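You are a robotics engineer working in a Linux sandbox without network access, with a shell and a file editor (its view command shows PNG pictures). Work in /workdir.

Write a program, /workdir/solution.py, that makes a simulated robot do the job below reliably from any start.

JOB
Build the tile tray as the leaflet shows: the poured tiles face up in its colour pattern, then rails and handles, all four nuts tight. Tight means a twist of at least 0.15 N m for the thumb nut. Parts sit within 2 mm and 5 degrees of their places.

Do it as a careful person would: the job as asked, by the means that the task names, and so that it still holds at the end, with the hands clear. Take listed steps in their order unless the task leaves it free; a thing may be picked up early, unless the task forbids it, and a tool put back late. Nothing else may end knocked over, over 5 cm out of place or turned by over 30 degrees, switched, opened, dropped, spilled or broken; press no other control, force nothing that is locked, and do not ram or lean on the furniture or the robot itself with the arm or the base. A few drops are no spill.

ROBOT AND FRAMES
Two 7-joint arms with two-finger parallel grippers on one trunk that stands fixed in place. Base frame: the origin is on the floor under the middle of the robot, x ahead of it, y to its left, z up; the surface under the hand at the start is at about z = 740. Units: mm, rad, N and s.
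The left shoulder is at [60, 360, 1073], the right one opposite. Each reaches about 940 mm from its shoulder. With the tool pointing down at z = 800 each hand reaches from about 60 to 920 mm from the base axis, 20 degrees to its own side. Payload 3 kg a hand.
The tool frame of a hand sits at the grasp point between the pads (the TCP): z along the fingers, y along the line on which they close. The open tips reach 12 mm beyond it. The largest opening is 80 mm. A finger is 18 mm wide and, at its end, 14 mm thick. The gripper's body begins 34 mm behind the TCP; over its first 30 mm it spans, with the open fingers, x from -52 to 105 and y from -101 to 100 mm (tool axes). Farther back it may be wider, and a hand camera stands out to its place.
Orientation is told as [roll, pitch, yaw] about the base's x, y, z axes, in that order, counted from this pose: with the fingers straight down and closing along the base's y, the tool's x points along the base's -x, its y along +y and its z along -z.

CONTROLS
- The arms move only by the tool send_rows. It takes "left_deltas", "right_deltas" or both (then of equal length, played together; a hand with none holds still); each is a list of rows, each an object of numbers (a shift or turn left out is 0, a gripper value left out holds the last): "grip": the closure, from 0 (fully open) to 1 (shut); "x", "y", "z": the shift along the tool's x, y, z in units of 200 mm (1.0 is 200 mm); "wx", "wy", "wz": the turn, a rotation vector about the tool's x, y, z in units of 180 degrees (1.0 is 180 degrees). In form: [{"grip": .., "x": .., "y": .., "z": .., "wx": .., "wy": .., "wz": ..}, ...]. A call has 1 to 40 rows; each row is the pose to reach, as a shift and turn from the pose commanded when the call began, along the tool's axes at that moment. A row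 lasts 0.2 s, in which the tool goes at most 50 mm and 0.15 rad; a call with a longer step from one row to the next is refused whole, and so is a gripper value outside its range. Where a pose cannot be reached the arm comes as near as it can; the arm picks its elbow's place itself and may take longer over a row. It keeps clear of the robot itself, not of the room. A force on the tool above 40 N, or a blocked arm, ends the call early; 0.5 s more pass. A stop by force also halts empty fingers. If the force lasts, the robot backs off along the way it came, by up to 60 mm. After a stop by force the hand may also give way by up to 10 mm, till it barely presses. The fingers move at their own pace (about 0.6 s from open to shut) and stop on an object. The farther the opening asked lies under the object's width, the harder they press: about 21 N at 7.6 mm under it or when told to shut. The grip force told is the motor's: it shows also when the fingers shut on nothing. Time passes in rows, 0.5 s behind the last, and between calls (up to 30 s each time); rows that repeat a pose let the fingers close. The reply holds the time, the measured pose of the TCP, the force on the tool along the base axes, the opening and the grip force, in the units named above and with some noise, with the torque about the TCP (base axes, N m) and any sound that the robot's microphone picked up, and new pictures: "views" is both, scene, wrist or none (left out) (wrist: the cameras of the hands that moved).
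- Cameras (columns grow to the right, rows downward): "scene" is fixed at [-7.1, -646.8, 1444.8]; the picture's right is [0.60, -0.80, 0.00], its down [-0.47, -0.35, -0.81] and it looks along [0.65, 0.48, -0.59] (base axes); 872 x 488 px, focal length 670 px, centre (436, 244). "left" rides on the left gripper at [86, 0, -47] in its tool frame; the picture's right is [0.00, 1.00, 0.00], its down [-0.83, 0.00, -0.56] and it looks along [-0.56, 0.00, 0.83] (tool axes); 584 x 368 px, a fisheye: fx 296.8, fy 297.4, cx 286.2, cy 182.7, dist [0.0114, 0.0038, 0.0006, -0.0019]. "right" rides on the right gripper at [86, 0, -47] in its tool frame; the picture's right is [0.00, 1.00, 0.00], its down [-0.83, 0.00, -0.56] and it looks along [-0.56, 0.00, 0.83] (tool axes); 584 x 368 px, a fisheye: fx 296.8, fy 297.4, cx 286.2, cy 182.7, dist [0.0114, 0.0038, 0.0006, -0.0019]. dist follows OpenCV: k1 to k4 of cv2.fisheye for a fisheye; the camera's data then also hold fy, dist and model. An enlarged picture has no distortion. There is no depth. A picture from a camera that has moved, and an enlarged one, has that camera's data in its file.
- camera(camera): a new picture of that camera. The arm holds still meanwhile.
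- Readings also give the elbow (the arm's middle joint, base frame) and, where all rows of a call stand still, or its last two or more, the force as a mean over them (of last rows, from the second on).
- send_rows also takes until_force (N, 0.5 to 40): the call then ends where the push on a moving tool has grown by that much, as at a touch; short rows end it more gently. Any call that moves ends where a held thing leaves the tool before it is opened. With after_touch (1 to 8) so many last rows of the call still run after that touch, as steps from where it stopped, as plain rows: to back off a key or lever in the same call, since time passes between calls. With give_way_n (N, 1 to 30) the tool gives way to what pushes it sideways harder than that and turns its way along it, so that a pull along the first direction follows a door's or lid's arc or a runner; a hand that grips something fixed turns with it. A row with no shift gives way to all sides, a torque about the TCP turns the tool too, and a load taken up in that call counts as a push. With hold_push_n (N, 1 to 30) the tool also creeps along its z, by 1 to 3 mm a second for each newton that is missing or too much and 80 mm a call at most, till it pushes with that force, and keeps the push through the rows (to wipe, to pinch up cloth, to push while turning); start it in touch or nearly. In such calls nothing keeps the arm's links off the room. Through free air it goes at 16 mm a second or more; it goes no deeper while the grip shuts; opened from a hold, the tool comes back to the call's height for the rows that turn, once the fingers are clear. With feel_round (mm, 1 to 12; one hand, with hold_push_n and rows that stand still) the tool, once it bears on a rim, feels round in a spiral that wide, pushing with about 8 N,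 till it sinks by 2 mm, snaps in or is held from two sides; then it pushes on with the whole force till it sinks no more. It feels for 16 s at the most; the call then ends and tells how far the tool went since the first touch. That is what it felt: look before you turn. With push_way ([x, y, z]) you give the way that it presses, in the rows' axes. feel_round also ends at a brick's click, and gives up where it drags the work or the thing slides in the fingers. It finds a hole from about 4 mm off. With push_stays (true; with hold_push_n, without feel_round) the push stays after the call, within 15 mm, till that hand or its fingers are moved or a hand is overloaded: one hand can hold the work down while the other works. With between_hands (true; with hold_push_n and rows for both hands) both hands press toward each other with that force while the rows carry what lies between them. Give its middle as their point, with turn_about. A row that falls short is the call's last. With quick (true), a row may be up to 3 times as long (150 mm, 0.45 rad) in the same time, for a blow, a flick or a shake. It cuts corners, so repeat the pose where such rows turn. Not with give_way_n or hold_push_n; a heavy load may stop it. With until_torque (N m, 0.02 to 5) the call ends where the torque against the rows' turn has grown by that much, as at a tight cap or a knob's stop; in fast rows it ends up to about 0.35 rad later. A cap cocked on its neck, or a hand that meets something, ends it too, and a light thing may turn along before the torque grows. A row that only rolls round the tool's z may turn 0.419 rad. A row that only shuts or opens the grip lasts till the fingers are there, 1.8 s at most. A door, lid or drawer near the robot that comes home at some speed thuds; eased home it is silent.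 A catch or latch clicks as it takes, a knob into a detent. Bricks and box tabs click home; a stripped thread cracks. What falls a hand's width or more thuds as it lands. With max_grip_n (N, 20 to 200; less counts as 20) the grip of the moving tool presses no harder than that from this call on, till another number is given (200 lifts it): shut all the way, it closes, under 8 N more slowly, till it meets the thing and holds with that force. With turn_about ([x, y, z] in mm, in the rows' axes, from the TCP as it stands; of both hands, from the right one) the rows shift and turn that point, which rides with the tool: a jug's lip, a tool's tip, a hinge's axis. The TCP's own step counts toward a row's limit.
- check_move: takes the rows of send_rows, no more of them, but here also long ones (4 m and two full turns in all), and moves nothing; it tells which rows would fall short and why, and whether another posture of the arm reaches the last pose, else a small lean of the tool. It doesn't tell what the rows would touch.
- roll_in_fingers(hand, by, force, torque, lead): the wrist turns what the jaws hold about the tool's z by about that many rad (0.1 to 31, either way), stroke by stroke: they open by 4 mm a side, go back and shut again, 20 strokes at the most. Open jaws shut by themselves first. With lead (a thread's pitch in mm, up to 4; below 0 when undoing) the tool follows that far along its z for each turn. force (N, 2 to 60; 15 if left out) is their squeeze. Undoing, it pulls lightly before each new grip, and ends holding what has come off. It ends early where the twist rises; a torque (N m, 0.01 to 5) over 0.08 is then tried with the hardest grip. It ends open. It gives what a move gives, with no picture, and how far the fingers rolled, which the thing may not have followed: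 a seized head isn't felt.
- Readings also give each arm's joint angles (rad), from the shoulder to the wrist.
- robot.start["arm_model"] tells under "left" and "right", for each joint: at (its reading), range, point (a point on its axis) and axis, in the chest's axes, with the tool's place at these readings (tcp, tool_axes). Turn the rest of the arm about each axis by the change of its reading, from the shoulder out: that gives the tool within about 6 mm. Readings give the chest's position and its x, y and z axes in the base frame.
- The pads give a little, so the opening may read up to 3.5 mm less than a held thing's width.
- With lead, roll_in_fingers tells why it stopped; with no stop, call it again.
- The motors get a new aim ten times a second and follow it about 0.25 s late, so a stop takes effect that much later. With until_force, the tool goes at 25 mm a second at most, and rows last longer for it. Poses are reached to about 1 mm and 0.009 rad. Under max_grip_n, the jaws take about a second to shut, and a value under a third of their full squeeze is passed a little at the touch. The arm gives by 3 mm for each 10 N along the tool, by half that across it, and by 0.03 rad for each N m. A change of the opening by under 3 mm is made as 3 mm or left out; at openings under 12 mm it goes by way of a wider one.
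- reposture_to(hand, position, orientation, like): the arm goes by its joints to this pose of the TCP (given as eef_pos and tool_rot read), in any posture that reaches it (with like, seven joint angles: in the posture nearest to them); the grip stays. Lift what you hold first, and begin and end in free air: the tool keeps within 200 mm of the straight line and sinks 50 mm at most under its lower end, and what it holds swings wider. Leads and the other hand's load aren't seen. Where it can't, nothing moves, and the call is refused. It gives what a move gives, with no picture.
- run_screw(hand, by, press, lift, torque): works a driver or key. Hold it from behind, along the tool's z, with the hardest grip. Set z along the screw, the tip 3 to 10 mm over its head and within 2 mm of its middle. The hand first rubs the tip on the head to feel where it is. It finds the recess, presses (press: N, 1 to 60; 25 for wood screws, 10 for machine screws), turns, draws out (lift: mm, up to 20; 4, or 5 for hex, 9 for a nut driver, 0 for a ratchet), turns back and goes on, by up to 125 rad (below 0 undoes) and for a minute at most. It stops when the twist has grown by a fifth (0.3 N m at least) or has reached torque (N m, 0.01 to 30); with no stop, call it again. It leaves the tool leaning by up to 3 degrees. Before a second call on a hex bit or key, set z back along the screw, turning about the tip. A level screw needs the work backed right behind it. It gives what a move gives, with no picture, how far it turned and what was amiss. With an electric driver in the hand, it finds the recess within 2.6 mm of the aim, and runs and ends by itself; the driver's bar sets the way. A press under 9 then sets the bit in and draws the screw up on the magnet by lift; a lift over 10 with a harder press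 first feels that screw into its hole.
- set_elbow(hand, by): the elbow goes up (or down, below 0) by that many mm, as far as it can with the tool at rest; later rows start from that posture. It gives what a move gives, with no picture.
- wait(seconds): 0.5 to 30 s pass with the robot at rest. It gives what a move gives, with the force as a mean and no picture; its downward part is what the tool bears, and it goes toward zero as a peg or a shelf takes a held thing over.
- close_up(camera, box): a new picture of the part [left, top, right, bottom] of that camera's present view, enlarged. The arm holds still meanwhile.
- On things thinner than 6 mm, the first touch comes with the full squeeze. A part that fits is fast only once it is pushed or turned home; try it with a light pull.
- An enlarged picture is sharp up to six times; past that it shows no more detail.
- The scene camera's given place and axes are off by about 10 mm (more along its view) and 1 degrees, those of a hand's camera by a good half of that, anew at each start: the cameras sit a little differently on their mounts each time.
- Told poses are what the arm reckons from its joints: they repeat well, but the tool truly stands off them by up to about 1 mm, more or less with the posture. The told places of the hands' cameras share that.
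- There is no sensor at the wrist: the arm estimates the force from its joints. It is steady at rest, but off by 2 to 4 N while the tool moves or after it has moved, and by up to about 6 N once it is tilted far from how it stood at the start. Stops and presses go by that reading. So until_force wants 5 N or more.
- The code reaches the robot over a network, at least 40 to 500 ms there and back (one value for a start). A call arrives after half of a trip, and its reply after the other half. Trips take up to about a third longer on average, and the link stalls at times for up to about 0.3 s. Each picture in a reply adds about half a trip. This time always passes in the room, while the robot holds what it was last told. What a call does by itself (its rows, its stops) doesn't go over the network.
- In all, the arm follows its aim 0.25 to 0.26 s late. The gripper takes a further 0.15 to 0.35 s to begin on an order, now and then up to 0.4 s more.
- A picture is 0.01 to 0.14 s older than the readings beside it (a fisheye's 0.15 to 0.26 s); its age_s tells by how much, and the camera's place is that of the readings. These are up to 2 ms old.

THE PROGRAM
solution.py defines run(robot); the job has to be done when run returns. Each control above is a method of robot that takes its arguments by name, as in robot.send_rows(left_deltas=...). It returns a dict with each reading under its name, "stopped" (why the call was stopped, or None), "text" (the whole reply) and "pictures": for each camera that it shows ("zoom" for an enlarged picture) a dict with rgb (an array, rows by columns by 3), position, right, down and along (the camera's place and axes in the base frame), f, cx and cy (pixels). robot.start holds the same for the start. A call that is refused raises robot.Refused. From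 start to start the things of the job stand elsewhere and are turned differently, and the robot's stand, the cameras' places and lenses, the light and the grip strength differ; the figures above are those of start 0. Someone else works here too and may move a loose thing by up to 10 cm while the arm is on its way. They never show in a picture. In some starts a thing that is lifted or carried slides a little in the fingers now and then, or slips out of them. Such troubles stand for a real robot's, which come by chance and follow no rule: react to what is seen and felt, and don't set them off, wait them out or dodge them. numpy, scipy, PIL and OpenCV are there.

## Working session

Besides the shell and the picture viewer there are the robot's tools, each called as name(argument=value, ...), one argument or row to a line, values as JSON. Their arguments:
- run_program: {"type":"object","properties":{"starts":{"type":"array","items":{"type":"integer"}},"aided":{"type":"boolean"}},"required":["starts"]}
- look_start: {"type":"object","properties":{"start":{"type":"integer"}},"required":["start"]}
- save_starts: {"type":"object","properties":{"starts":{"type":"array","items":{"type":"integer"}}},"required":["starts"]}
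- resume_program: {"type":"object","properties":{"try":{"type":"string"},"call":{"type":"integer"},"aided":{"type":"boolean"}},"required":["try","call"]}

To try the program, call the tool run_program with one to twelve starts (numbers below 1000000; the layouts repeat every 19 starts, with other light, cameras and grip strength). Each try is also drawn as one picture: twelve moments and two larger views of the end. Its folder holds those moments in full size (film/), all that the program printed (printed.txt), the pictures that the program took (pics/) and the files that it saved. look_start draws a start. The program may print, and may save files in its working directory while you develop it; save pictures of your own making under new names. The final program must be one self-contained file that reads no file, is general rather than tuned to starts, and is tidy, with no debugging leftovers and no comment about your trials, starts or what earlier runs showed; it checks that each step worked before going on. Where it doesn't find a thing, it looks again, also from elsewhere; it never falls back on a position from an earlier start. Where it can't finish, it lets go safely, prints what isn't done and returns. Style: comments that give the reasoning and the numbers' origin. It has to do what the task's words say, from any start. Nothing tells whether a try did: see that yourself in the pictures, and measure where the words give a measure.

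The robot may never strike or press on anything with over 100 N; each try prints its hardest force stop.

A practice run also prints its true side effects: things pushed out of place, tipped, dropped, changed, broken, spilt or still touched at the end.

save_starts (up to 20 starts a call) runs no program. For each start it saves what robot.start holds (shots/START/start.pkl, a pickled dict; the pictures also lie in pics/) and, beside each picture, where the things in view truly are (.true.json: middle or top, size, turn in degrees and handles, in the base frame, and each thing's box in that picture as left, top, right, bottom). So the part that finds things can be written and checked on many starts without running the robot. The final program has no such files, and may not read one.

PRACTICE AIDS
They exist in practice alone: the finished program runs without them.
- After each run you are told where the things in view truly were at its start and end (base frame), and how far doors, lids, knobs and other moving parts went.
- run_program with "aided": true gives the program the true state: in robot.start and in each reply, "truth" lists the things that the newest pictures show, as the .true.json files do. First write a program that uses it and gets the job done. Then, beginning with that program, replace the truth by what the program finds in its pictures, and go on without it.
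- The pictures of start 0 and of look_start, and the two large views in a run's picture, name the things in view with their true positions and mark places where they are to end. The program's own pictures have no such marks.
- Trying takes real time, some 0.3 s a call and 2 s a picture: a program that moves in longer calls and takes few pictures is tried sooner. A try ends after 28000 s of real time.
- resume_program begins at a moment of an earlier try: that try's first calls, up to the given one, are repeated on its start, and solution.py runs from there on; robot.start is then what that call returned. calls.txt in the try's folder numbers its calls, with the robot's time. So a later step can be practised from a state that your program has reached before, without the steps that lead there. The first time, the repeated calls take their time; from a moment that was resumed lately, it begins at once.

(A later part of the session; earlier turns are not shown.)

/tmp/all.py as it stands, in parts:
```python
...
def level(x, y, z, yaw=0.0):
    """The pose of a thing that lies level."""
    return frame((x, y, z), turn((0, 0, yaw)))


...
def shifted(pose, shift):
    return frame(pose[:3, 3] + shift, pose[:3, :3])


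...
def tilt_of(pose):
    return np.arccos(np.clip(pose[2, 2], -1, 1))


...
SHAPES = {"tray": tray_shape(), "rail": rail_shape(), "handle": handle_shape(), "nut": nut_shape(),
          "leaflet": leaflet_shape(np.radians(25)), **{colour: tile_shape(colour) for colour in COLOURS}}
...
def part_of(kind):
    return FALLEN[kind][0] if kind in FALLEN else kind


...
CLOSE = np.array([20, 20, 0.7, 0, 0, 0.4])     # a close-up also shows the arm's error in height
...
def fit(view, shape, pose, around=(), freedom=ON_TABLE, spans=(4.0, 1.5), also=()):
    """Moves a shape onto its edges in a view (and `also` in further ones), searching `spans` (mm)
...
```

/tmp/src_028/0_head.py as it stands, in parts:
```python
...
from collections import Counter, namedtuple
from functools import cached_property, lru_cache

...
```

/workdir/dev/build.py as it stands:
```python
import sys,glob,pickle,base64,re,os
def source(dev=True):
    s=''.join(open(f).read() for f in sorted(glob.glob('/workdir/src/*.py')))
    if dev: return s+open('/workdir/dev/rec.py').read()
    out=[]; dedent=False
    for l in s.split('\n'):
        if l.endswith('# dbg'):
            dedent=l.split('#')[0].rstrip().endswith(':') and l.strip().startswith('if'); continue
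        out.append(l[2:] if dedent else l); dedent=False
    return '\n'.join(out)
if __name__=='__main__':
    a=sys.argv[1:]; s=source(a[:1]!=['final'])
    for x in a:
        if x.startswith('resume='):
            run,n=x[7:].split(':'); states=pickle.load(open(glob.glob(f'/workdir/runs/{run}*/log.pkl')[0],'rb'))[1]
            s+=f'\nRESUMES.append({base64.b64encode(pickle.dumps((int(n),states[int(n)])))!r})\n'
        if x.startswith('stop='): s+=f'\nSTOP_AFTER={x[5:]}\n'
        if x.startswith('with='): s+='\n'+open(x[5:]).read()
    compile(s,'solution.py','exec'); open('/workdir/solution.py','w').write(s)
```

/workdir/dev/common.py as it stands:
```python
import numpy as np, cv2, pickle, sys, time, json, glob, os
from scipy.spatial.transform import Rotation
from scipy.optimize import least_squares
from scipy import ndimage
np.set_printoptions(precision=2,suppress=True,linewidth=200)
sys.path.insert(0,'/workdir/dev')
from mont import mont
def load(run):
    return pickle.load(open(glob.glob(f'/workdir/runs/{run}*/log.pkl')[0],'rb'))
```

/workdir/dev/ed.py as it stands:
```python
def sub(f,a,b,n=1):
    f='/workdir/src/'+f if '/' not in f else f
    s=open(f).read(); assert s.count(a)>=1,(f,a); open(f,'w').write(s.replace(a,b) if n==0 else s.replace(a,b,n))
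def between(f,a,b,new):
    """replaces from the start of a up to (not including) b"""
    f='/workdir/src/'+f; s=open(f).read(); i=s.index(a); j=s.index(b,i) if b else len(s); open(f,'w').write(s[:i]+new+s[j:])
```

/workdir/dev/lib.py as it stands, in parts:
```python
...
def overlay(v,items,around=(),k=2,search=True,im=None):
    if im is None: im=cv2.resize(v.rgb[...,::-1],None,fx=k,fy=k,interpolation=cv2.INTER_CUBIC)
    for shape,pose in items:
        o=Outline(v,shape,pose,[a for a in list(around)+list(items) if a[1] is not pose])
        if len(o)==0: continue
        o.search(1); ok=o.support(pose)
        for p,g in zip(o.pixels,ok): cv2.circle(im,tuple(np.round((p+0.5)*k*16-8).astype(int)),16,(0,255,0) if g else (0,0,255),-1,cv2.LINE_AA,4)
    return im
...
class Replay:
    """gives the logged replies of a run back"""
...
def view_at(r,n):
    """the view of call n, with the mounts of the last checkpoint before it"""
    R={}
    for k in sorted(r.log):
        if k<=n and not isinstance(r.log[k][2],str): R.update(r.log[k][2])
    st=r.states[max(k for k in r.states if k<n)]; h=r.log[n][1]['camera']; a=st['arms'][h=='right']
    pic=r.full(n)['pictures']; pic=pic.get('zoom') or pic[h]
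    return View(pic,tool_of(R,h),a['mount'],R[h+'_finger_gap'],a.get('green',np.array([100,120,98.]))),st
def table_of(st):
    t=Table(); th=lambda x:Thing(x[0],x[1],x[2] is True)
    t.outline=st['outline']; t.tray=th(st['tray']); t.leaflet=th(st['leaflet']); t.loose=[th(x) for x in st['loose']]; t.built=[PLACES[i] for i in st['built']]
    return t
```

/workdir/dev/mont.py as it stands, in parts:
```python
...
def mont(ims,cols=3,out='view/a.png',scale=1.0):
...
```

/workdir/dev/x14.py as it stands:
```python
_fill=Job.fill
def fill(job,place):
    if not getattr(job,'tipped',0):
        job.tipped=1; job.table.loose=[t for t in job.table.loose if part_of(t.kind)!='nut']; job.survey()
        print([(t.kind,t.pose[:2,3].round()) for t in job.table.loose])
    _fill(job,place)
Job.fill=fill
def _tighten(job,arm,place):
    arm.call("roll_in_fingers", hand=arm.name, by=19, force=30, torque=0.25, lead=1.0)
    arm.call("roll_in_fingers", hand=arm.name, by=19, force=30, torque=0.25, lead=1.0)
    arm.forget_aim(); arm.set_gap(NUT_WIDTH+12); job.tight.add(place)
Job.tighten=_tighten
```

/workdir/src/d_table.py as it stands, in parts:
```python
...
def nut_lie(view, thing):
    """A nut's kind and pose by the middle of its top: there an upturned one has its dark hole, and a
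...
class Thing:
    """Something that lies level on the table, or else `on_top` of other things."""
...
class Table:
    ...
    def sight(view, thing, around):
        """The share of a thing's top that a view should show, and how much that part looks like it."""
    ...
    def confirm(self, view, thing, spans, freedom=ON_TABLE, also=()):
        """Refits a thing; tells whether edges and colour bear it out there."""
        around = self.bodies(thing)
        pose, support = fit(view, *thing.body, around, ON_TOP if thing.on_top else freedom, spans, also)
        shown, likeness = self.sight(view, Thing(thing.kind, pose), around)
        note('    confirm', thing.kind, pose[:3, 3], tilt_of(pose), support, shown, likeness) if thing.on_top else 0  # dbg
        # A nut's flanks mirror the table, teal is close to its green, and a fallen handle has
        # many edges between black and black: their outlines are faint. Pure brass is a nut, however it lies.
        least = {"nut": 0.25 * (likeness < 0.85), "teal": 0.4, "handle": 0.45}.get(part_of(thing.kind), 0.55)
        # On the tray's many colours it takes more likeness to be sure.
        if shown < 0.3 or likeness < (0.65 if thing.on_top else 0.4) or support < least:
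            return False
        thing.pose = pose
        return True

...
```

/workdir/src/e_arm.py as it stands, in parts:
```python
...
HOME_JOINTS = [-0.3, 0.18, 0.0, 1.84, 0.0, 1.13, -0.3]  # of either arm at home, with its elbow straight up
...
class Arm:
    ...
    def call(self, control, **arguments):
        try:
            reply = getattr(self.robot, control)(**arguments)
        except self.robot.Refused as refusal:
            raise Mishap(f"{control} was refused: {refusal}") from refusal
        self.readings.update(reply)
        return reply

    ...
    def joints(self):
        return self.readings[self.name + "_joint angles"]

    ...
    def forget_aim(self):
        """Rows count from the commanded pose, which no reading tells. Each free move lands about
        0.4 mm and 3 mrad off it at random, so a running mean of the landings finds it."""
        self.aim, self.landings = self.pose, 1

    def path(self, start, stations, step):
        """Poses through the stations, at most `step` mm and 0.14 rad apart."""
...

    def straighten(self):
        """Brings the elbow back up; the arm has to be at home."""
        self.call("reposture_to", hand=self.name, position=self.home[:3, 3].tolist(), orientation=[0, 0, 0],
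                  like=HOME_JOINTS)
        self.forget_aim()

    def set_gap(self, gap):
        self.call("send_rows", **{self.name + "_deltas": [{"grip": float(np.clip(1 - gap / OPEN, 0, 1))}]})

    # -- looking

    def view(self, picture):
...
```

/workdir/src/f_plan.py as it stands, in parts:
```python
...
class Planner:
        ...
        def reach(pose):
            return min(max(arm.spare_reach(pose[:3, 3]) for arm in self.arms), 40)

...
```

```bash
cd /workdir && grep -E "^## (pick|set down|  lie|!!!|===|  seated|survey|drag)" runs/036*/trace.txt | grep -v "picked" | cut -c4-100 | head -90
```

```text
survey True {}
=== PLACE 14 handle
pick handle right [ 557.27 -253.24  740.  ] cost 0.23 lean 0.00 swing 0.34
  seated 0.85 0.83 0.64 [-0.05  0.44  0.05] [ 1. -0.  2.] 0.86
=== PLACE 15 handle
pick handle right [ 546.8 -185.8  740. ] cost 0.36 lean 0.00 swing 0.63
  seated 0.69 0.96 1.14 [-0.17  0.71 -0.61] [ 1. -1. -2.] 0.70
=== PLACE 16 nut
pick nut right [462.16 -61.97 740.  ] cost 0.26 lean 0.00 swing 0.64
!!! MISHAP the part doesn't show clearly from close by
survey True {}
pick nut right [ 739.48 -236.15  740.  ] cost 0.32 lean 0.00 swing 0.12
!!! MISHAP the part doesn't show clearly from close by
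survey True {}
pick nut right [ 739.59 -235.78  740.  ] cost 0.32 lean 0.00 swing 0.09
  lie 0.02 2.94
!!! MISHAP another face of the part is up
survey True {}
pick fallen nut right [ 738.57 -237.1   740.  ] cost -0.02 lean 22.35 swing 0.01
  lie 0.26 5.04
set down nut [ 740. -240.  740.]
pick nut right [ 740.24 -240.33  740.  ] cost 0.01 lean 0.00 swing 0.19
  lie -0.87 3.00
!!! MISHAP another face of the part is up
survey True {}
pick upturned nut right [ 740.91 -237.2   740.03] cost -0.02 lean 22.35 swing 0.01
  lie -1.11 3.20
set down fallen nut [ 740. -240.  740.]
pick fallen nut right [ 740.24 -240.17  740.  ] cost -0.02 lean 22.35 swing 0.21
  lie 0.20 4.25
set down nut [ 740. -240.  740.]
pick nut right [ 740.14 -239.92  740.  ] cost 0.01 lean 0.00 swing 0.22
  lie 0.07 0.11
  seated 0.90 0.94 2.30 [-0.5   0.57  2.17] [0. 0. 0.] 0.87
=== PLACE 17 nut
pick nut left [462.11 -61.   740.  ] cost 0.62 lean 0.00 swing 0.16
  lie -0.02 0.81
!!! MISHAP another face of the part is up
survey True {}
pick fallen nut left [461.14 -63.79 740.  ] cost -0.02 lean 0.00 swing 0.21
  lie 0.14 0.93
set down fallen nut [460.  20. 740.]
pick fallen nut right [460.23  20.38 740.  ] cost -0.02 lean 22.35 swing 0.07
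  lie 0.43 5.53
set down nut [460.  40. 740.]
!!! MISHAP reposture_to was refused: it found no way there; nothing moved
set down nut [ 640. -520.  740.]
!!! MISHAP reposture_to was refused: it found no way there; nothing moved
set down nut [ 620. -520.  740.]
!!! MISHAP reposture_to was refused: it found no way there; nothing moved
!!! MISHAP reposture_to was refused: it found no way there; nothing moved
!!! MISHAP reposture_to was refused: it found no way there; nothing moved
!!! MISHAP reposture_to was refused: it found no way there; nothing moved
!!! MISHAP reposture_to was refused: it found no way there; nothing moved
!!! MISHAP reposture_to was refused: it found no way there; nothing moved
```

```bash
cd /workdir && grep -B9 -A3 -m1 "REFUSED" runs/036*/trace.txt | cut -c1-190; cat > /tmp/j1.py <<'EOF'
from lib import *
r=Replay('036',1); n0=next(n for n,(a,b,c) in sorted(r.log.items()) if isinstance(c,str))
for n in list(range(n0-16,n0+1))+[max(r.log)-1]:
    a,b,c=r.log[n]
    if not isinstance(c,str) and 'right_joint angles' in c: print(n,a,c['right_joint angles'],c['right_elbow'],c['right_eef_pos'],c['right_tool_rot'])
m=Replay('028_start312').start['arm_model']['right']; print([j['range'] for j in (m['joints'] if isinstance(m,dict) else m)])
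EOF
dev/py /tmp/j1.py
```

```text
753 send_rows right=1 (0.9) 1261.3 [461.4, 16.7, 834.1] [0.005, -0.389, 1.564] [0.9, -0.9, -0.3] 37.0 0.1
754 send_rows right=2 (0.5) 1262.5 [460.9, 16.2, 779.2] [0.004, -0.389, 1.576] [0.8, -2.8, -0.7] 37.0 0.1
755 send_rows right=3 until=9 (0.7) 1264.0 [461.2, 15.7, 758.9] [0.004, -0.389, 1.574] [1.5, -1.6, -0.6] 37.0 0.2
756 send_rows right=1 (0.8) 1265.4 [461.4, 15.6, 759.0] [0.004, -0.389, 1.574] [1.4, -1.8, -1.0] 19.8 25.3
757 send_rows right=3 (1.1) 1266.7 [460.9, 15.7, 794.0] [0.004, -0.389, 1.574] [1.1, -1.8, -1.7] 19.8 25.1
758 send_rows right=12 (2.8) 1270.0 [454.8, 43.8, 831.1] [-0.001, 0.813, 2.611] [1.8, 1.1, -1.9] 19.7 25.1
759 camera camer=right (0.9)
## set down nut [460.  40. 740.]
760 send_rows right=28 (5.6) 1276.8 [640.1, -540.6, 1070.5] [-0.002, 0.002, 0.0] [0.1, -0.2, -0.4] 19.7 25.1
## REFUSED reposture_to it found no way there; nothing moved
## !!! MISHAP reposture_to was refused: it found no way there; nothing moved
762 wait secon=0.5 (0.9) 1278.3 [640.2, -540.2, 1070.5] [-0.002, 0.002, 0.0] [0.1, -0.3, -0.2] 19.7 25.2
763 wait secon=0.5 (0.8) 1279.5 [640.2, -540.2, 1070.5] [-0.002, 0.002, 0.0] [0.2, -0.3, -0.3] 19.7 25.3
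745 send_rows [-0.23, 0.182, -0.073, 1.84, 0.01, 1.122, -0.305] [192.8, -397.1, 1368.8] [640.2, -540.0, 1069.4] [-0.004, 0.002, -0.003]
746 send_rows [-0.23, 0.182, -0.073, 1.84, 0.01, 1.122, -0.305] [192.8, -397.1, 1368.8] [640.3, -539.9, 1069.3] [-0.004, 0.002, -0.003]
747 send_rows [-0.23, 0.182, -0.073, 1.84, 0.01, 1.122, -0.305] [192.8, -397.1, 1368.8] [640.3, -539.9, 1069.3] [-0.004, 0.002, -0.003]
748 send_rows [-0.23, 0.182, -0.073, 1.84, 0.01, 1.122, -0.305] [192.9, -398.0, 1368.9] [640.3, -540.0, 1069.2] [-0.004, 0.002, -0.003]
749 send_rows [-0.23, 0.182, -0.073, 1.838, 0.01, 1.122, -0.304] [193.0, -397.0, 1369.0] [640.6, -539.5, 1069.5] [-0.004, 0.002, -0.003]
750 send_rows [0.225, 0.428, 0.52, 2.347, 0.511, 0.194, -1.379] [242.1, -275.9, 1331.2] [461.3, 17.0, 834.1] [0.005, -0.389, 1.565]
753 send_rows [0.225, 0.428, 0.52, 2.347, 0.511, 0.194, -1.379] [242.1, -275.9, 1331.2] [461.4, 16.7, 834.1] [0.005, -0.389, 1.564]
754 send_rows [0.227, 0.592, 0.513, 2.309, 0.487, 0.08, -1.426] [280.8, -268.0, 1294.9] [460.9, 16.2, 779.2] [0.004, -0.389, 1.576]
755 send_rows [0.229, 0.654, 0.508, 2.288, 0.475, 0.042, -1.438] [294.1, -264.1, 1280.1] [461.2, 15.7, 758.9] [0.004, -0.389, 1.574]
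756 send_rows [0.229, 0.654, 0.508, 2.288, 0.475, 0.042, -1.438] [294.1, -264.1, 1280.1] [461.4, 15.6, 759.0] [0.004, -0.389, 1.574]
757 send_rows [0.216, 0.548, 0.522, 2.325, 0.48, 0.106, -1.405] [271.2, -270.8, 1305.8] [460.9, 15.7, 794.0] [0.004, -0.389, 1.574]
758 send_rows [1.852, 0.763, -0.906, 2.175, -0.48, 0.532, -1.091] [51.2, -97.1, 1265.9] [454.8, 43.8, 831.1] [-0.001, 0.813, 2.611]
760 send_rows [1.934, -0.312, -2.14, 1.829, -0.288, 1.157, -0.108] [174.2, -466.0, 1359.8] [640.1, -540.6, 1070.5] [-0.002, 0.002, 0.0]
802 send_rows [1.958, -0.298, -2.171, 1.834, -0.269, 1.15, -0.12] [175.0, -461.0, 1361.0] [640.2, -540.3, 1070.1] [0.0, 0.0, 0.0]Traceback (most recent call last):
  File "/tmp/j1.py", line 6, in <module>
    m=Replay('028_start312').start['arm_model']['right']; print([j['range'] for j in (m['joints'] if isinstance(m,dict) else m)])
                                                                                      ~^^^^^^^^^^
KeyError: 'joints'
```

```bash
cd /workdir && cat > solution.py <<'EOF'
def run(robot):
    H=[-0.3, 0.18, 0.0, 1.84, 0.0, 1.13, -0.3]
    def show(tag,r): print(tag,r['right_joint angles'],r['right_eef_pos'],r['stopped'])
    def rp(tag,pos,like):
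        try: r=robot.reposture_to(hand='right',position=pos,orientation=[0,0,0],like=like); show(tag,r); return r
        except robot.Refused as e: print(tag,'refused',e)
    show('start',robot.start)
    rp('same',[640,-540,1070],H)
    if rp('near',[540,-510,1070],H) or rp('nearer',[460,-490,1070],H) or rp('high',[560,-510,1170],H) or rp('low',[600,-520,1000],H):
        rp('home',[640,-540,1070],H)
EOF
grep -n "^7[56][0-9] " runs/036*/calls.txt | sed -n 9,14p
```

```text
758:758 1270.0 s send_rows
759:759 1270.3 s camera
760:760 1276.8 s send_rows
761:761 1278.3 s wait
762:762 1279.5 s wait
763:763 1281.0 s send_rows
```

resume_program(
  try="036_start312",
  call=760,
)

```text
start 312: the program ran to its end; ended at 1286 s after 4 calls; force stops 0; side effects: tr nut0 is still touched; picture: runs/037_start312/film.png
truly, at the start (base frame, mm): tray base middle [683.0, 53.0, 760.0], turned -81.0 degrees; poured tile middle [532.0, 559.0, 744.0], turned -33.0 degrees; poured tile middle [811.0, 394.0, 744.0], turned -44.0 degrees; poured tile middle [621.0, 441.0, 744.0], turned 70.0 degrees; poured tile middle [536.0, 370.0, 744.0], turned -134.0 degrees; poured tile middle [619.0, 554.0, 744.0], turned 115.0 degrees; poured tile middle [500.0, -27.0, 744.0], turned 94.0 degrees; poured tile middle [577.0, 277.0, 744.0], turned 171.0 degrees; poured tile middle [529.0, 460.0, 744.0], turned -160.0 degrees; poured tile middle [698.0, 436.0, 744.0], turned -72.0 degrees; poured tile middle [469.0, 231.0, 744.0], turned -99.0 degrees; poured tile middle [445.0, 442.0, 744.0], turned -64.0 degrees; poured tile middle [734.0, 317.0, 744.0], turned -8.0 degrees; side rail middle [590.0, -441.0, 748.0], turned 11.0 degrees; tray handle middle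 [547.0, -185.0, 758.0], turned -88.0 degrees; side rail middle [566.0, -132.0, 748.0], turned 180.0 degrees
truly, at the end (base frame, mm): tray base middle [616.0, 41.0, 760.0], turned -84.0 degrees; poured tile middle [570.0, -43.0, 756.0], turned -174.0 degrees; poured tile middle [565.0, 9.0, 756.0], turned -84.0 degrees; poured tile middle [671.0, 20.0, 756.0], turned 96.0 degrees; poured tile middle [554.0, 115.0, 756.0], turned 96.0 degrees; poured tile middle [623.0, -38.0, 756.0], turned 6.0 degrees; poured tile middle [618.0, 15.0, 756.0], turned 6.0 degrees; poured tile middle [613.0, 67.0, 756.0], turned -174.0 degrees; poured tile middle [607.0, 120.0, 756.0], turned 96.0 degrees; poured tile middle [676.0, -32.0, 756.0], turned -174.0 degrees; poured tile middle [560.0, 62.0, 756.0], turned -84.0 degrees; poured tile middle [666.0, 72.0, 756.0], turned -84.0 degrees; poured tile middle [660.0, 125.0, 756.0], turned 5.0 degrees; side rail middle [709.0, 50.0, 760.0], turned 96.0 degrees; tray handle middle [604.0, 159.0, 786.0], turned -84.0 degrees; side rail middle [523.0, 32.0, 760.0], turned 96.0 degrees
start [1.944, -0.309, -2.15, 1.827, -0.286, 1.159, -0.112] [640.6, -540.6, 1071.1] None
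same refused it found no way there; nothing moved
near refused it found no way there; nothing moved
nearer [-0.401, -0.384, 0.084, 2.475, 0.035, 1.049, -0.347] [460.1, -489.5, 1070.3] None
home [-0.297, 0.178, -0.005, 1.843, 0.003, 1.119, -0.307] [639.7, -539.8, 1070.0] None
```

```bash
cd /workdir && cat > /tmp/c3.py <<'EOF'
from lib import *
r=Replay('036',1); L=open(r.dir+'trace.txt').read().split('\n'); ims=[]
for i,l in enumerate(L):
    if l.startswith('##   part False'):
        n=next(int(L[k].split()[0]) for k in range(i,0,-1) if 'close_up' in L[k]); p=np.array(l.split('[')[1].split(']')[0].split(),float)
        v,st=view_at(r,n); th=Thing('nut',level(*p)); T=table_of(st); T.loose=[]
        pose,s=fit(v,*th.body,[],CLOSE,(3,1.5,1)); print(n,s,T.sight(v,Thing('nut',pose),[]),T.sight(v,th,[]),nut_lie(v,Thing('nut',pose))[0])
        ims+=[overlay(v,[(SHAPES['nut'],pose)],k=1),cv2.applyColorMap((v.materials*25).astype(np.uint8),2)]
mont(ims,4,scale=0.6)
# how often does the waiver let a false nut in? all first surveys
EOF
dev/py /tmp/c3.py
```

```text
##   lie 0.11 4.47
572 0.10247349823321555 (np.float64(1.0), np.float32(0.92800003)) (np.float64(1.0), np.float32(0.888)) fallen nut
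##   lie 0.05 2.39
592 0.08896797153024912 (np.float64(1.0), np.float32(0.92)) (np.float64(1.0), np.float32(0.78400004)) fallen nut
```

View /workdir/view/a.png

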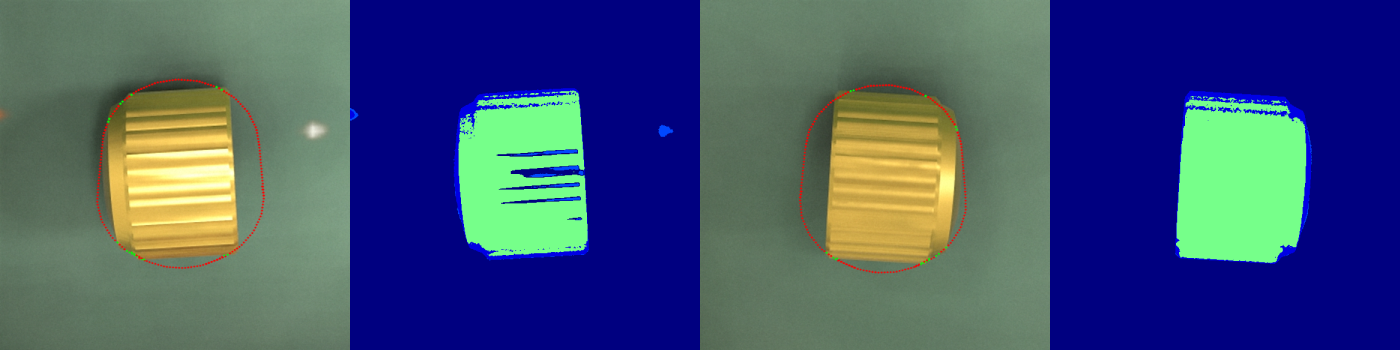

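```bash
cd /workdir && cat > /tmp/e4.py <<'EOF'
from ed import *
sub('d_table.py','''their outlines are faint. Pure brass is a nut, however it lies.
        least = {"nut": 0.25 * (likeness < 0.85), "teal": 0.4, "handle": 0.45}.get(part_of(thing.kind), 0.55)
''','''their outlines are faint.
        least = {"nut": 0.25, "teal": 0.4, "handle": 0.45}.get(part_of(thing.kind), 0.55)
        if part_of(thing.kind) == "nut" and likeness > (0.65 if thing in self.loose else 0.9):
            least = 0  # brass can only be a nut, even if it lies in a way that has another outline
''')
between('e_arm.py','''    def straighten(self):''','''    def set_gap''','''    def straighten(self):
        """Brings the elbow back up; the arm has to be at home. A shoulder that has swung through the
        vertical only finds back by way of a spot nearer to the robot. A refusal merely costs reach."""
        nearer = [shifted(self.home, (-180, -50 * self.side, 0))] if self.joints[1] < 0 else []
        with suppress(Mishap):
            for pose in (*nearer, self.home):
                self.call("reposture_to", hand=self.name, position=pose[:3, 3].tolist(), orientation=[0, 0, 0],
                          like=HOME_JOINTS)
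        self.forget_aim()

''')
sub('0_head.py','from functools','from contextlib import suppress\nfrom functools')
EOF
dev/py /tmp/e4.py; grep -n "checkpoint" runs/036*/trace.txt | tail -12 | cut -c1-40 | tr '\n' ' '; grep -h "reposture" runs/02[68]*/trace.txt | wc -l;  cat > /tmp/j2.py <<'EOF'
from lib import *
import collections
o=[]
for d in sorted(glob.glob('runs/02[68]_*')):
    r=Replay(os.path.basename(d),1); R={}
    for n,(a,b,c) in sorted(r.log.items()):
        if a=='reposture_to': o.append(R[b['hand']+'_joint angles'][1:3])
        if not isinstance(c,str): R.update(c)
o=np.array(o); print(len(o),np.percentile(o[:,0],[0,5,50,100]),np.percentile(abs(o[:,1]),[0,50,95,100]))
EOF
dev/py /tmp/j2.py
```

```text
84:## checkpoint 569 real 78 108:## checkpoint 588 real 100 133:## checkpoint 608 real 123 159:## checkpoint 628 real 145 179:## checkpoint 643 real 163 206:## checkpoint 663 real 185 226:## checkpoint 678 real 206 245:## checkpoint 692 real 244 275:## checkpoint 710 real 562 281:## checkpoint 712 real 565 309:## checkpoint 733 real 590 329:## checkpoint 748 real 608 32
32 [0.18 0.19 0.19 0.26] [0.3  0.37 0.7  0.84]
```

```bash
cd /workdir && cat > /tmp/e5.py <<'EOF'
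from ed import *
sub('d_table.py','''        # On the tray's many colours it takes more likeness to be sure.
        if shown < 0.3 or likeness < (0.65 if thing.on_top else 0.4) or support < least:
''','''        # On the tray's many colours it takes more likeness to be sure. Beyond 45 degrees another face is up.
        if shown < 0.3 or likeness < (0.65 if thing.on_top else 0.4) or support < least or tilt_of(pose) > np.pi / 4:
''')
EOF
dev/py /tmp/e5.py; sed -n '/^def _tighten/,$p' dev/x14.py | sed 's/by=19/by=22/' > dev/x15.py; python3 dev/build.py resume=036_start312:748 with=dev/x15.py; grep -n "^74[6-9] " runs/036*/calls.txt;  grep "^748 " runs/036*/trace.txt | cut -c1-60
```

```text
746:746 1247.7 s send_rows
747:747 1248.9 s send_rows
748:748 1249.9 s send_rows
749:749 1254.4 s send_rows
748 send_rows left_=1 (0.4) 1249.9 [459.7, 20.2, 786.6] [0.0
```

resume_program(
  try="036_start312",
  call=748,
)

```text
start 312: the program ran to its end; ended at 2041 s after 257 calls; force stops 0; side effects: none; picture: runs/038_start312/film.png
truly, at the start (base frame, mm): tray base middle [683.0, 53.0, 760.0], turned -81.0 degrees; poured tile middle [532.0, 559.0, 744.0], turned -33.0 degrees; poured tile middle [811.0, 394.0, 744.0], turned -44.0 degrees; poured tile middle [621.0, 441.0, 744.0], turned 70.0 degrees; poured tile middle [536.0, 370.0, 744.0], turned -134.0 degrees; poured tile middle [619.0, 554.0, 744.0], turned 115.0 degrees; poured tile middle [500.0, -27.0, 744.0], turned 94.0 degrees; poured tile middle [577.0, 277.0, 744.0], turned 171.0 degrees; poured tile middle [529.0, 460.0, 744.0], turned -160.0 degrees; poured tile middle [698.0, 436.0, 744.0], turned -72.0 degrees; poured tile middle [469.0, 231.0, 744.0], turned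 -99.0 degrees; poured tile middle [445.0, 442.0, 744.0], turned -64.0 degrees; poured tile middle [734.0, 317.0, 744.0], turned -8.0 degrees; side rail middle [590.0, -441.0, 748.0], turned 11.0 degrees; tray handle middle [547.0, -185.0, 758.0], turned -88.0 degrees; side rail middle [566.0, -132.0, 748.0], turned 180.0 degrees
truly, at the end (base frame, mm): tray base middle [615.0, 41.0, 760.0], turned -84.0 degrees; poured tile middle [570.0, -44.0, 756.0], turned -174.0 degrees; poured tile middle [565.0, 9.0, 756.0], turned -84.0 degrees; poured tile middle [670.0, 20.0, 756.0], turned 96.0 degrees; poured tile middle [554.0, 114.0, 756.0], turned 96.0 degrees; poured tile middle [623.0, -39.0, 756.0], turned 6.0 degrees; poured tile middle [617.0, 14.0, 756.0], turned 6.0 degrees; poured tile middle [612.0, 67.0, 756.0], turned -174.0 degrees; poured tile middle [607.0, 120.0, 756.0], turned 96.0 degrees; poured tile middle [676.0, -32.0, 756.0], turned -174.0 degrees; poured tile middle [559.0, 62.0, 756.0], turned -84.0 degrees; poured tile middle [665.0, 72.0, 756.0], turned -84.0 degrees; poured tile middle [659.0, 125.0, 756.0], turned 6.0 degrees; side rail middle [708.0, 50.0, 760.0], turned 96.0 degrees; tray handle middle [603.0, 158.0, 786.0], turned -84.0 degrees; side rail middle [522.0, 31.0, 760.0], turned 96.0 degrees
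resumed 748 1249.9 1249.9
mishap at 17 nut stopped in row 11 (right hand): the held thing left the tool; the comm
mishap at 17 nut another face of the part is up
mishap at 17 nut another face of the part is up
mishap at 17 nut stopped in row 8 (left hand): the held thing left the tool; the comman
mishap at 17 nut another face of the part is up
```

```bash
cd /workdir && grep -E "^## (pick|set down|  lie|!!!|===|  seated|drag|REF)" runs/038*/trace.txt | grep -v "picked" | cut -c4-100 | head -70
```

```text
=== PLACE 17 nut
pick fallen nut right [460.23  20.38 740.  ] cost -0.02 lean 22.35 swing 0.07
  lie 0.46 6.75
set down nut [460.  40. 740.]
!!! MISHAP stopped in row 11 (right hand): the held thing left the tool; the commanded pose is no
pick nut right [ 700.64 -143.84  740.  ] cost -0.02 lean 0.00 swing 0.04
  lie 0.09 3.34
!!! MISHAP another face of the part is up
pick fallen nut right [ 699.9  -145.63  740.01] cost -0.02 lean 22.35 swing 0.14
  lie 0.48 6.74
set down nut [ 720. -200.  740.]
pick nut right [ 804.32 -264.11  740.  ] cost -0.02 lean 0.00 swing 0.32
  lie 0.01 0.91
!!! MISHAP another face of the part is up
pick fallen nut right [ 801.99 -263.2   740.  ] cost 0.71 lean 22.35 swing 0.00
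  lie 0.43 5.65
set down nut [ 800. -260.  740.]
pick nut right [ 507.35 -447.13  740.  ] cost -0.02 lean 0.00 swing 0.24
  lie 0.03 0.11
set down nut [ 480. -280.  740.]
pick nut left [ 480.2  -279.71  740.  ] cost 1.00 lean 0.00 swing 0.19
  lie 0.07 0.10
!!! MISHAP stopped in row 8 (left hand): the held thing left the tool; the commanded pose is now 
pick nut left [ 516.37 -200.83  740.  ] cost 0.77 lean 0.00 swing 0.25
  lie -0.02 1.18
!!! MISHAP another face of the part is up
pick fallen nut right [ 514.97 -201.98  740.  ] cost -0.02 lean 0.00 swing 0.02
  lie 0.14 3.71
set down fallen nut [ 520. -220.  740.]
pick fallen nut right [ 520.6  -219.74  740.  ] cost -0.02 lean 42.40 swing 0.02
  lie 0.02 4.31
set down nut [ 520. -240.  740.]
pick nut left [ 519.9  -240.14  740.  ] cost 0.81 lean 0.00 swing 0.01
  lie 0.10 0.13
  seated 0.93 0.95 0.93 [ 0.49 -0.3   0.72] [0. 0. 0.] 0.90
=== PLACE 18 nut
pick nut right [ 816.4  -288.85  740.  ] cost 0.33 lean 0.00 swing 0.10
  lie 0.04 0.08
  seated 0.91 0.94 2.26 [-0.14  0.78  2.11] [0. 0. 0.] 0.92
=== PLACE 19 nut
pick nut right [ 717.29 -198.15  740.  ] cost 0.39 lean 0.00 swing 0.02
  lie 0.08 0.10
  seated 0.90 0.96 0.64 [ 0.34 -0.36  0.41] [0. 0. 0.] 0.93
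```

```bash
cd /workdir && grep -A400 "PLACE 18" runs/038*/trace.txt | grep -A1 "roll_in" | cut -c1-230 | head -8; for f in runs/02[68]*/trace.txt; do grep -A900 "PLACE 16" $f | grep "seated" | sed 's/.*\[\(.*\)\] \[.*/\1/' | awk '{printf "%s ", $3}'; done; echo;  grep -h "rolled" runs/028_start30[67]/trace.txt | grep "^##" | cut -c3-120 | head -14
```

```text
978 roll_in_fingers hand=right by=22 force=30 torqu=0.25 lead=1.0 (76.6) 1821.3 [510.3, 149.6, 791.3] [0.002, 0.005, -1.297] [0.3, -1.4, -0.3] 31.8 0.1
    TEXT stops so far: 1, the hardest at 40 N | fingers rolled: 18.675 | strokes: 7
979 roll_in_fingers hand=right by=22 force=30 torqu=0.25 lead=1.0 (75.9) 1881.3 [510.4, 149.6, 789.1] [0.004, 0.012, -1.316] [1.1, -1.6, 0.4] 31.8 0.0
    TEXT stops so far: 1, the hardest at 40 N | fingers rolled: 15.708 | strokes: 6
--
998 roll_in_fingers hand=right by=22 force=30 torqu=0.25 lead=1.0 (82.0) 1970.3 [720.3, -67.5, 791.8] [0.0, 0.009, -1.672] [0.3, -0.4, 0.6] 31.8 0.0
    TEXT stops so far: 1, the hardest at 40 N | fingers rolled: 18.5 | strokes: 7
999 roll_in_fingers hand=right by=22 force=30 torqu=0.25 lead=1.0 (80.0) 2030.2 [719.9, -67.8, 789.0] [0.009, 0.009, -1.681] [1.5, -1.1, 0.5] 31.8 0.0
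1.56 1.27 1.66 1.33 1.17 0.69 0.88 1.22 0.52 0.34 2.18 0.74 -0.21 1. -0.43 0.4 0.31 1.11 0.66 1.09 0.41 -0.03 0.62 2.08 0.26 1.24 0.59 1.6 0.31 1.81 0.9 1.64 0.94 0.89 0.63 1.27 1.53 1.44 -0.11 1.46 0.4 1.75 0.26 0.5 0.54 1.33 0.67 1.94 0.8 
   rolled 18.68 None [ 562.  -137.   792.2]
   rolled 15.71 None [ 561.6 -137.1  791.4]
   rolled 13.60 None [ 561.2 -137.3  792.3]
   rolled 3.61 the twist at the wrist rose to the torque asked for [ 562.3 -137.   792.6]
   rolled 6.00 None [ 562.2 -137.1  792.8]
   rolled 18.68 None [755.9  95.1 792.7]
   rolled 15.71 None [756.2  95.1 791.9]
   rolled 8.36 None [755.1  95.3 791.9]
   rolled 9.11 None [754.9  95.5 793.3]
   rolled 9.67 None [755.   94.8 794.4]
   rolled 18.68 None [568.7 101.  791.8]
   rolled 15.71 None [568.6 100.4 790. ]
   rolled 15.71 None [569.2 101.2 789.1]
   rolled 12.41 None [569.5 101.5 789.4]
```

```bash
cd /workdir && python3 dev/build.py resume=028_start312:373 stop=14; grep -n "^37[2-4] " runs/028_start312/calls.txt
```

```text
372:372 532.8 s send_rows
373:373 533.0 s close_up
374:374 537.3 s send_rows
```

resume_program(
  try="028_start312",
  call=373,
)

```text
start 312: the program ran to its end; ended at 652 s after 72 calls; force stops 1, the hardest at 40 N; side effects: none; picture: runs/039_start312/film.png
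truly, at the start (base frame, mm): tray base middle [683.0, 53.0, 760.0], turned -81.0 degrees; poured tile middle [532.0, 559.0, 744.0], turned -33.0 degrees; poured tile middle [811.0, 394.0, 744.0], turned -44.0 degrees; poured tile middle [621.0, 441.0, 744.0], turned 70.0 degrees; poured tile middle [536.0, 370.0, 744.0], turned -134.0 degrees; poured tile middle [619.0, 554.0, 744.0], turned 115.0 degrees; poured tile middle [500.0, -27.0, 744.0], turned 94.0 degrees; poured tile middle [577.0, 277.0, 744.0], turned 171.0 degrees; poured tile middle [529.0, 460.0, 744.0], turned -160.0 degrees; poured tile middle [698.0, 436.0, 744.0], turned -72.0 degrees; poured tile middle [469.0, 231.0, 744.0], turned -99.0 degrees; poured tile middle [445.0, 442.0, 744.0], turned -64.0 degrees; poured tile middle [734.0, 317.0, 744.0], turned -8.0 degrees; side rail middle [590.0, -441.0, 748.0], turned 11.0 degrees; tray handle middle [547.0, -185.0, 758.0], turned -88.0 degrees; side rail middle [566.0, -132.0, 748.0], turned 180.0 degrees
truly, at the end (base frame, mm): tray base middle [616.0, 42.0, 760.0], turned -84.0 degrees; poured tile middle [570.0, -43.0, 756.0], turned -174.0 degrees; poured tile middle [565.0, 10.0, 756.0], turned -84.0 degrees; poured tile middle [671.0, 20.0, 756.0], turned 96.0 degrees; poured tile middle [555.0, 116.0, 756.0], turned 96.0 degrees; poured tile middle [623.0, -38.0, 756.0], turned 6.0 degrees; poured tile middle [618.0, 15.0, 756.0], turned 6.0 degrees; poured tile middle [613.0, 68.0, 756.0], turned -174.0 degrees; poured tile middle [608.0, 121.0, 756.0], turned 96.0 degrees; poured tile middle [676.0, -32.0, 756.0], turned -174.0 degrees; poured tile middle [560.0, 63.0, 756.0], turned -84.0 degrees; poured tile middle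 [666.0, 73.0, 756.0], turned -84.0 degrees; poured tile middle [661.0, 126.0, 756.0], turned 5.0 degrees; side rail middle [708.0, 50.0, 760.0], turned 95.0 degrees; tray handle middle [547.0, -185.0, 758.0], turned -88.0 degrees; side rail middle [523.0, 32.0, 760.0], turned 96.0 degrees
resumed 373 532.8 533.0
mishap at 13 rail another face of the part is up
Not finished, since told to stop. Still to be mounted: {'handle': 2, 'nut': 4}
```

```bash
cd /workdir && grep -E "^## (pick|set down|  hole|!!!|===|  seated|drag|REF|meeting|  offered|  held)" runs/039*/trace.txt | cut -c4-110 | head -40
```

```text
=== PLACE 13 rail
pick rail right [ 587.26 -458.45  740.  ] cost 0.28 lean 0.00 swing 0.13
  hole 0.95/0.94
!!! MISHAP another face of the part is up
pick fallen rail right [ 587.05 -458.14  740.09] cost 0.26 lean 0.00 swing 0.16
  hole 0.96
  held 0.92 0.95 [-0.13  0.01  0.06] [-0. -6.  0.]
meeting right [500.   -40.   826.59] [45. -0.  0.]
  offered 0.72 [-0.46  0.16 -0.19] [0. 0. 0.]
  held 0.32 0.33 [-0.05 -0.06 -0.04] [ 0. 11. -1.]
set down rail [460. 100. 740.]
pick rail left [459.62  99.65 740.  ] cost 0.17 lean 0.00 swing 0.08
  hole 0.03/0.29
  held 0.76 0.77 [-0.02  0.02  0.29] [0. 1. 0.]
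  held 0.78 0.79 [-0.01 -0.02  0.38] [-0.  2. -0.]
  held 0.67 0.69 [-0.02 -0.    0.26] [ 0.  0. -0.]
  held 0.62 0.63 [ 0.05 -0.07 -0.39] [ 0. -5. -0.]
  seated 0.96 1.00 1.72 [-0.96  0.13 -0.69] [-2. -5. -1.] 0.95
=== PLACE 14 handle
```

```bash
cd /workdir && grep -A22 "^## meeting" runs/039*/trace.txt | cut -c1-260 | sed 's/send_rows//' | head -30
```

```text
## meeting right [500.   -40.   826.59] [45. -0.  0.]
404  right=24 (5.8) 583.4 [499.9, -40.0, 826.8] [0.78, 0.002, 0.002] [0.6, -2.2, -0.7] 15.3 24.9
405  left_=25 (5.8) 589.1 [632.8, 216.0, 930.0] [0.791, 0.002, 3.135] [-1.2, 0.2, -2.8] 37.7 0.1
406  left_=8 (2.4) 591.5 [632.3, 16.1, 869.8] [0.791, 0.0, 3.136] [-0.8, 2.1, -1.3] 37.7 0.1
407 close_up camer=left box=[263, 59, 322, 368] (1.1)
##   offered 0.72 [-0.46  0.16 -0.19] [0. 0. 0.]
408  left_=1 (1.0) 592.8 [632.3, 16.1, 869.7] [0.791, 0.0, 3.136] [-0.6, 2.0, -1.6] 37.7 0.1
409  left_=2 (1.2) 594.0 [632.3, -12.8, 841.2] [0.791, 0.0, 3.136] [-1.6, 0.9, -1.2] 37.7 0.1
410  left_=3 until=9 (1.4) 595.6 [632.0, -26.2, 827.2] [0.791, 0.0, 3.136] [-0.7, 0.8, -0.9] 37.7 0.1
411  left_=1 (1.5) 597.0 [632.8, -26.9, 827.4] [0.791, 0.0, 3.136] [-0.1, 2.0, -1.1] 17.3 24.4
412  right=1 (1.5) 598.4 [499.8, -40.0, 826.9] [0.786, -0.005, 0.002] [0.4, -1.7, -0.6] 37.3 0.0
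413  right=10 (3.1) 601.9 [500.2, -281.6, 928.9] [0.786, -0.005, 0.002] [1.6, -2.5, -0.9] 37.3 0.1
414 close_up camer=left box=[191, 81, 410, 368] (1.1)
##   held 0.32 0.33 [-0.05 -0.06 -0.04] [ 0. 11. -1.]
415  right=9 (3.4) 605.8 [639.7, -540.8, 1068.7] [-0.002, 0.002, -0.003] [0.7, -0.9, 0.4] 37.3 0.0
416  left_=18 (4.0) 610.3 [460.1, 165.9, 829.1] [-0.005, 0.0, -1.569] [1.2, 1.2, -2.8] 17.3 24.5
417 camera camer=left (0.9)
## set down rail [460. 100. 740.]
418  left_=4 (1.4) 612.3 [460.1, 165.7, 778.4] [-0.005, 0.0, -1.571] [0.7, -0.6, -2.3] 17.3 25.7
419  left_=4 until=6 (1.6) 614.1 [459.5, 165.3, 758.2] [0.0, -0.002, -1.569] [0.0, 0.1, -0.7] 17.3 24.9
420  left_=1 (1.1) 615.7 [460.1, 165.7, 757.2] [0.0, -0.002, -1.569] [-0.3, -0.1, 0.1] 25.3 0.1
421  left_=1 (0.5) 616.6 [459.6, 166.0, 787.4] [0.0, -0.002, -1.569] [-1.4, -0.2, -0.3] 25.3 0.1
## checkpoint 421 real 75
```

```bash
cd /workdir && grep -n "stopped\|stops so far" runs/039*/trace.txt | cut -c1-250 | head; echo ---; grep -n "stops so far\|exceed\|above 40\|overload" runs/028_start3*/trace.txt | cut -c1-200 | awk -F: '!s[$1]++' | head; echo; grep -h "stopped" runs/02[68]*/trace.txt | grep -v "^##" | sed 's/.*stopped/stopped/; s/[0-9]\+/N/g' | cut -c1-120 | sort | uniq -c | sort -rn | head
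```

```text
107:    TEXT stops so far: 1, the hardest at 40 N
---
runs/028_start312/trace.txt:743:    TEXT stops so far: 1, the hardest at 40 N

     79 stopped in row N (right hand): the force on the tool changed by as much as was asked; the commanded pose now lies on the
     53 stopped: the twist at the wrist rose to the torque asked for
     37 stopped in row N (left hand): the force on the tool changed by as much as was asked; the commanded pose now lies on the 
      5 stopped in row N (right hand): the held thing left the tool; the commanded pose is now the measured one
      4 stopped: it turns too hard, or the strokes slip, at about N.N N m
      4 stopped in row N (left hand): the held thing left the tool; the commanded pose is now the measured one
      2 stopped in row N (left hand): the force on the tool passed its limit at N N (the readings are from after the stop); the 
      1 stopped in row N (right hand): the force on the tool passed its limit at N N (the readings are from after the stop); the
```

```bash
cd /workdir && sed -n 92,108p runs/039*/trace.txt | cut -c1-170; grep -B8 -m1 "passed its limit" runs/028_start312/trace.txt | cut -c1-250;  grep -n "passed its limit" runs/02[68]*/trace.txt | cut -c1-120
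```

```text
437 send_rows left_=3 until=7 (1.4) 637.3 [703.5, 99.8, 773.2] [-0.002, -0.003, -1.477] [0.9, 0.4, -0.2] 17.3 25.0
##   lowered 2.46 [ 0.12 -0.4   0.75] [ 2. -2.  3.]
438 close_up camer=left box=[179, 3, 425, 368] (1.3)
##   held 0.62 0.63 [ 0.05 -0.07 -0.39] [ 0. -5. -0.]
439 send_rows left_=1 (2.8) 639.6 [703.4, 99.7, 773.1] [-0.004, -0.001, -1.477] [-0.2, 0.1, 2.4] 25.4 0.3
440 send_rows left_=1 (1.0) 640.7 [703.4, 99.2, 796.8] [-0.002, -0.001, -1.477] [-1.2, -0.2, -2.1] 25.3 0.1
## checkpoint 440 real 101
441 send_rows left_=13 (1.8) 644.1 [708.0, 50.4, 881.1] [-0.002, 0.0, 0.096] [-1.4, 0.8, -1.1] 79.7 0.0
442 close_up camer=left box=[29, 82, 548, 221] (0.9)
##   tray 0.79 [614.85  41.66 739.89] 95.61 moved 1.07
##   seated 0.96 1.00 1.72 [-0.96  0.13 -0.69] [-2. -5. -1.] 0.95
## === PLACE 14 handle
## checkpoint 442 real 104
443 send_rows left_=13 (2.3) 648.4 [639.1, 539.7, 1070.7] [0.002, -0.004, -0.002] [-1.3, 0.7, -1.1] 79.7 0.1
444 reposture_to hand=left posit=[640.0, 540.0, 1070.0] orien=[0, 0, 0] like=[-0.3, 0.18, 0.0, 1.84, 0.0, 1.13, -0.3] (1.1) 650.6 [639.7, 540.4, 1070.1] [0.002, 0.0, -0.0
    TEXT stops so far: 1, the hardest at 40 N
445 send_rows right=2 (0.6) 651.8 [639.8, -540.2, 1068.9] [-0.002, 0.0, -0.003] [0.0, -0.7, -0.4] 37.3 0.1
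295 send_rows left_=4 (1.6) 424.8 [445.1, 444.1, 787.9] [-0.005, 0.0, -1.168] [-0.9, 0.7, -1.3] 47.3 25.2
296 close_up camer=left box=[165, 232, 425, 362] (1.0)
##   held 0.92 0.94 [ 0.  -0.  -0.1] [-0. -4.  0.]
297 send_rows left_=13 (3.0) 428.7 [665.9, 73.4, 801.9] [0.002, -0.002, -1.473] [-1.9, 0.7, -3.0] 47.3 24.7
298 close_up camer=left box=[130, 107, 453, 357] (1.3)
##   held 0.86 0.85 [-0.    0.   -0.02] [-0. -1.  0.]
##   tray 0.84 [615.36  42.09 739.91] 95.53 moved 0.46
299 send_rows left_=4 (1.5) 431.1 [666.4, 73.4, 775.5] [0.0, -0.002, -1.473] [-0.3, 1.9, -1.4] 47.3 25.0
300 send_rows left_=1 until=7 (1.3) 432.3 [665.9, 73.2, 773.1] [0.0, -0.002, -1.473] [0.7, 1.0, -1.5] 47.3 25.1 stopped in row 1 (left hand): the force on the tool passed its limit at 40 N (the readings are from after the stop); the commanded pose is
runs/026_start302/trace.txt:99:77 send_rows left_=2 until=7 (1.3) 118.2 [609.5, -13.4, 770.7] [-0.003, 0.002, -1.66] [0.
runs/026_start304/trace.txt:480:298 send_rows right=1 (2.4) 416.8 [535.3, -19.1, 773.3] [-0.003, 0.002, 1.667] [0.8, -0.
runs/028_start312/trace.txt:465:300 send_rows left_=1 until=7 (1.3) 432.3 [665.9, 73.2, 773.1] [0.0, -0.002, -1.473] [0.
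```

```bash
cd /workdir && for f in runs/*/trace.txt; do grep -o "limit at [0-9]* N\|hardest at [0-9]* N" $f | sort -u | tr '\n' ' ' | sed "s|^|$(basename $(dirname $f)): |; s/$/\n/"; done; grep -B3 -A3 -m1 "passed its limit" runs/026_start304/trace.txt | cut -c1-150;  grep -B3 -A3 -m1 "passed its limit" runs/026_start302/trace.txt | cut -c1-150; sed -n 466,472p runs/028_start312/trace.txt | cut -c1-150
```

```text
026_start302: hardest at 40 N limit at 40 N 
026_start304: hardest at 40 N limit at 40 N 
028_start312: hardest at 40 N limit at 40 N 
029_start312: hardest at 40 N 
030_start312: hardest at 40 N 
031_start312: hardest at 40 N 
032_start312: hardest at 40 N 
034_start312: hardest at 40 N 
035_start312: hardest at 40 N 
036_start312: hardest at 40 N 
038_start312: hardest at 40 N 
039_start312: hardest at 40 N 
##   lowered 3.22 [ 0.22 -0.51  0.83] [ 3.  2. -4.]
297 close_up camer=right box=[157, 5, 410, 368] (1.4)
##   held 0.46 [-0.04 -0.    0.02] [0. 1. 0.] loose 0.31 [-2.83 -0.01  3.2 ] [  0. -35.  -0.]
298 send_rows right=1 (2.4) 416.8 [535.3, -19.1, 773.3] [-0.003, 0.002, 1.667] [0.8, -0.4, 0.9] 25.9 0.1 stopped in row 1 (right hand): the force on t
299 send_rows right=1 (1.4) 417.9 [535.1, -18.9, 798.3] [-0.003, 0.002, 1.667] [1.0, -0.8, -0.1] 25.9 0.0
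## checkpoint 299 real 507
300 send_rows right=13 (2.6) 421.3 [530.5, 32.3, 881.8] [0.002, -0.007, 0.1] [-0.2, -0.8, 0.0] 79.9 0.0
##   held 0.92 [ 0.03 -0.02  0.1 ] [ 0. -4. -0.] loose 0.89 [-0.05 -0.07  0.19] [ 0. -6. -0.]
##   tray 0.93 [669.36  60.57 738.83] 84.58 moved 1.66
76 send_rows left_=4 (1.3) 117.0 [609.3, -13.9, 776.0] [-0.005, 0.002, -1.66] [0.1, 0.5, 0.6] 47.1 35.4
77 send_rows left_=2 until=7 (1.3) 118.2 [609.5, -13.4, 770.7] [-0.003, 0.002, -1.66] [0.4, 0.7, 0.5] 47.1 36.0 stopped in row 2 (left hand): the forc
##   lowered 4.13 [ 0.06 -0.33  1.59] [ 1. -2. -3.]
78 close_up camer=left box=[189, 226, 409, 347] (1.0)
##   held 0.95 [ 0.01 -0.04 -0.02] [ 0.  0. -0.] loose 0.93 [ 0.09 -0.08 -0.07] [ 0. -0. -0.]
##   lowered 7.20 [ 0.3  -0.24  0.46] [-0. -1. -1.]
301 close_up camer=left box=[165, 232, 425, 362] (0.9)
##   held 0.87 0.87 [-0.03  0.01 -0.07] [ 0. -4.  0.]
302 send_rows left_=1 (1.1) 434.4 [665.9, 73.2, 773.1] [0.0, -0.002, -1.473] [0.5, 0.9, -0.8] 56.3 0.0
303 send_rows left_=1 (0.7) 435.3 [665.7, 73.8, 797.7] [0.0, -0.002, -1.473] [-0.2, 1.0, -0.6] 56.3 0.1
## checkpoint 303 real 448
304 send_rows left_=2 (0.8) 437.1 [665.6, 73.8, 837.7] [0.0, -0.002, -1.473] [-1.2, 0.1, -1.3] 80.0 0.0
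```

```bash
cd /workdir && sed -i 's/by=19/by=22/' dev/x12.py && python3 dev/build.py with=dev/x12.py
```

```text
(no output)
```

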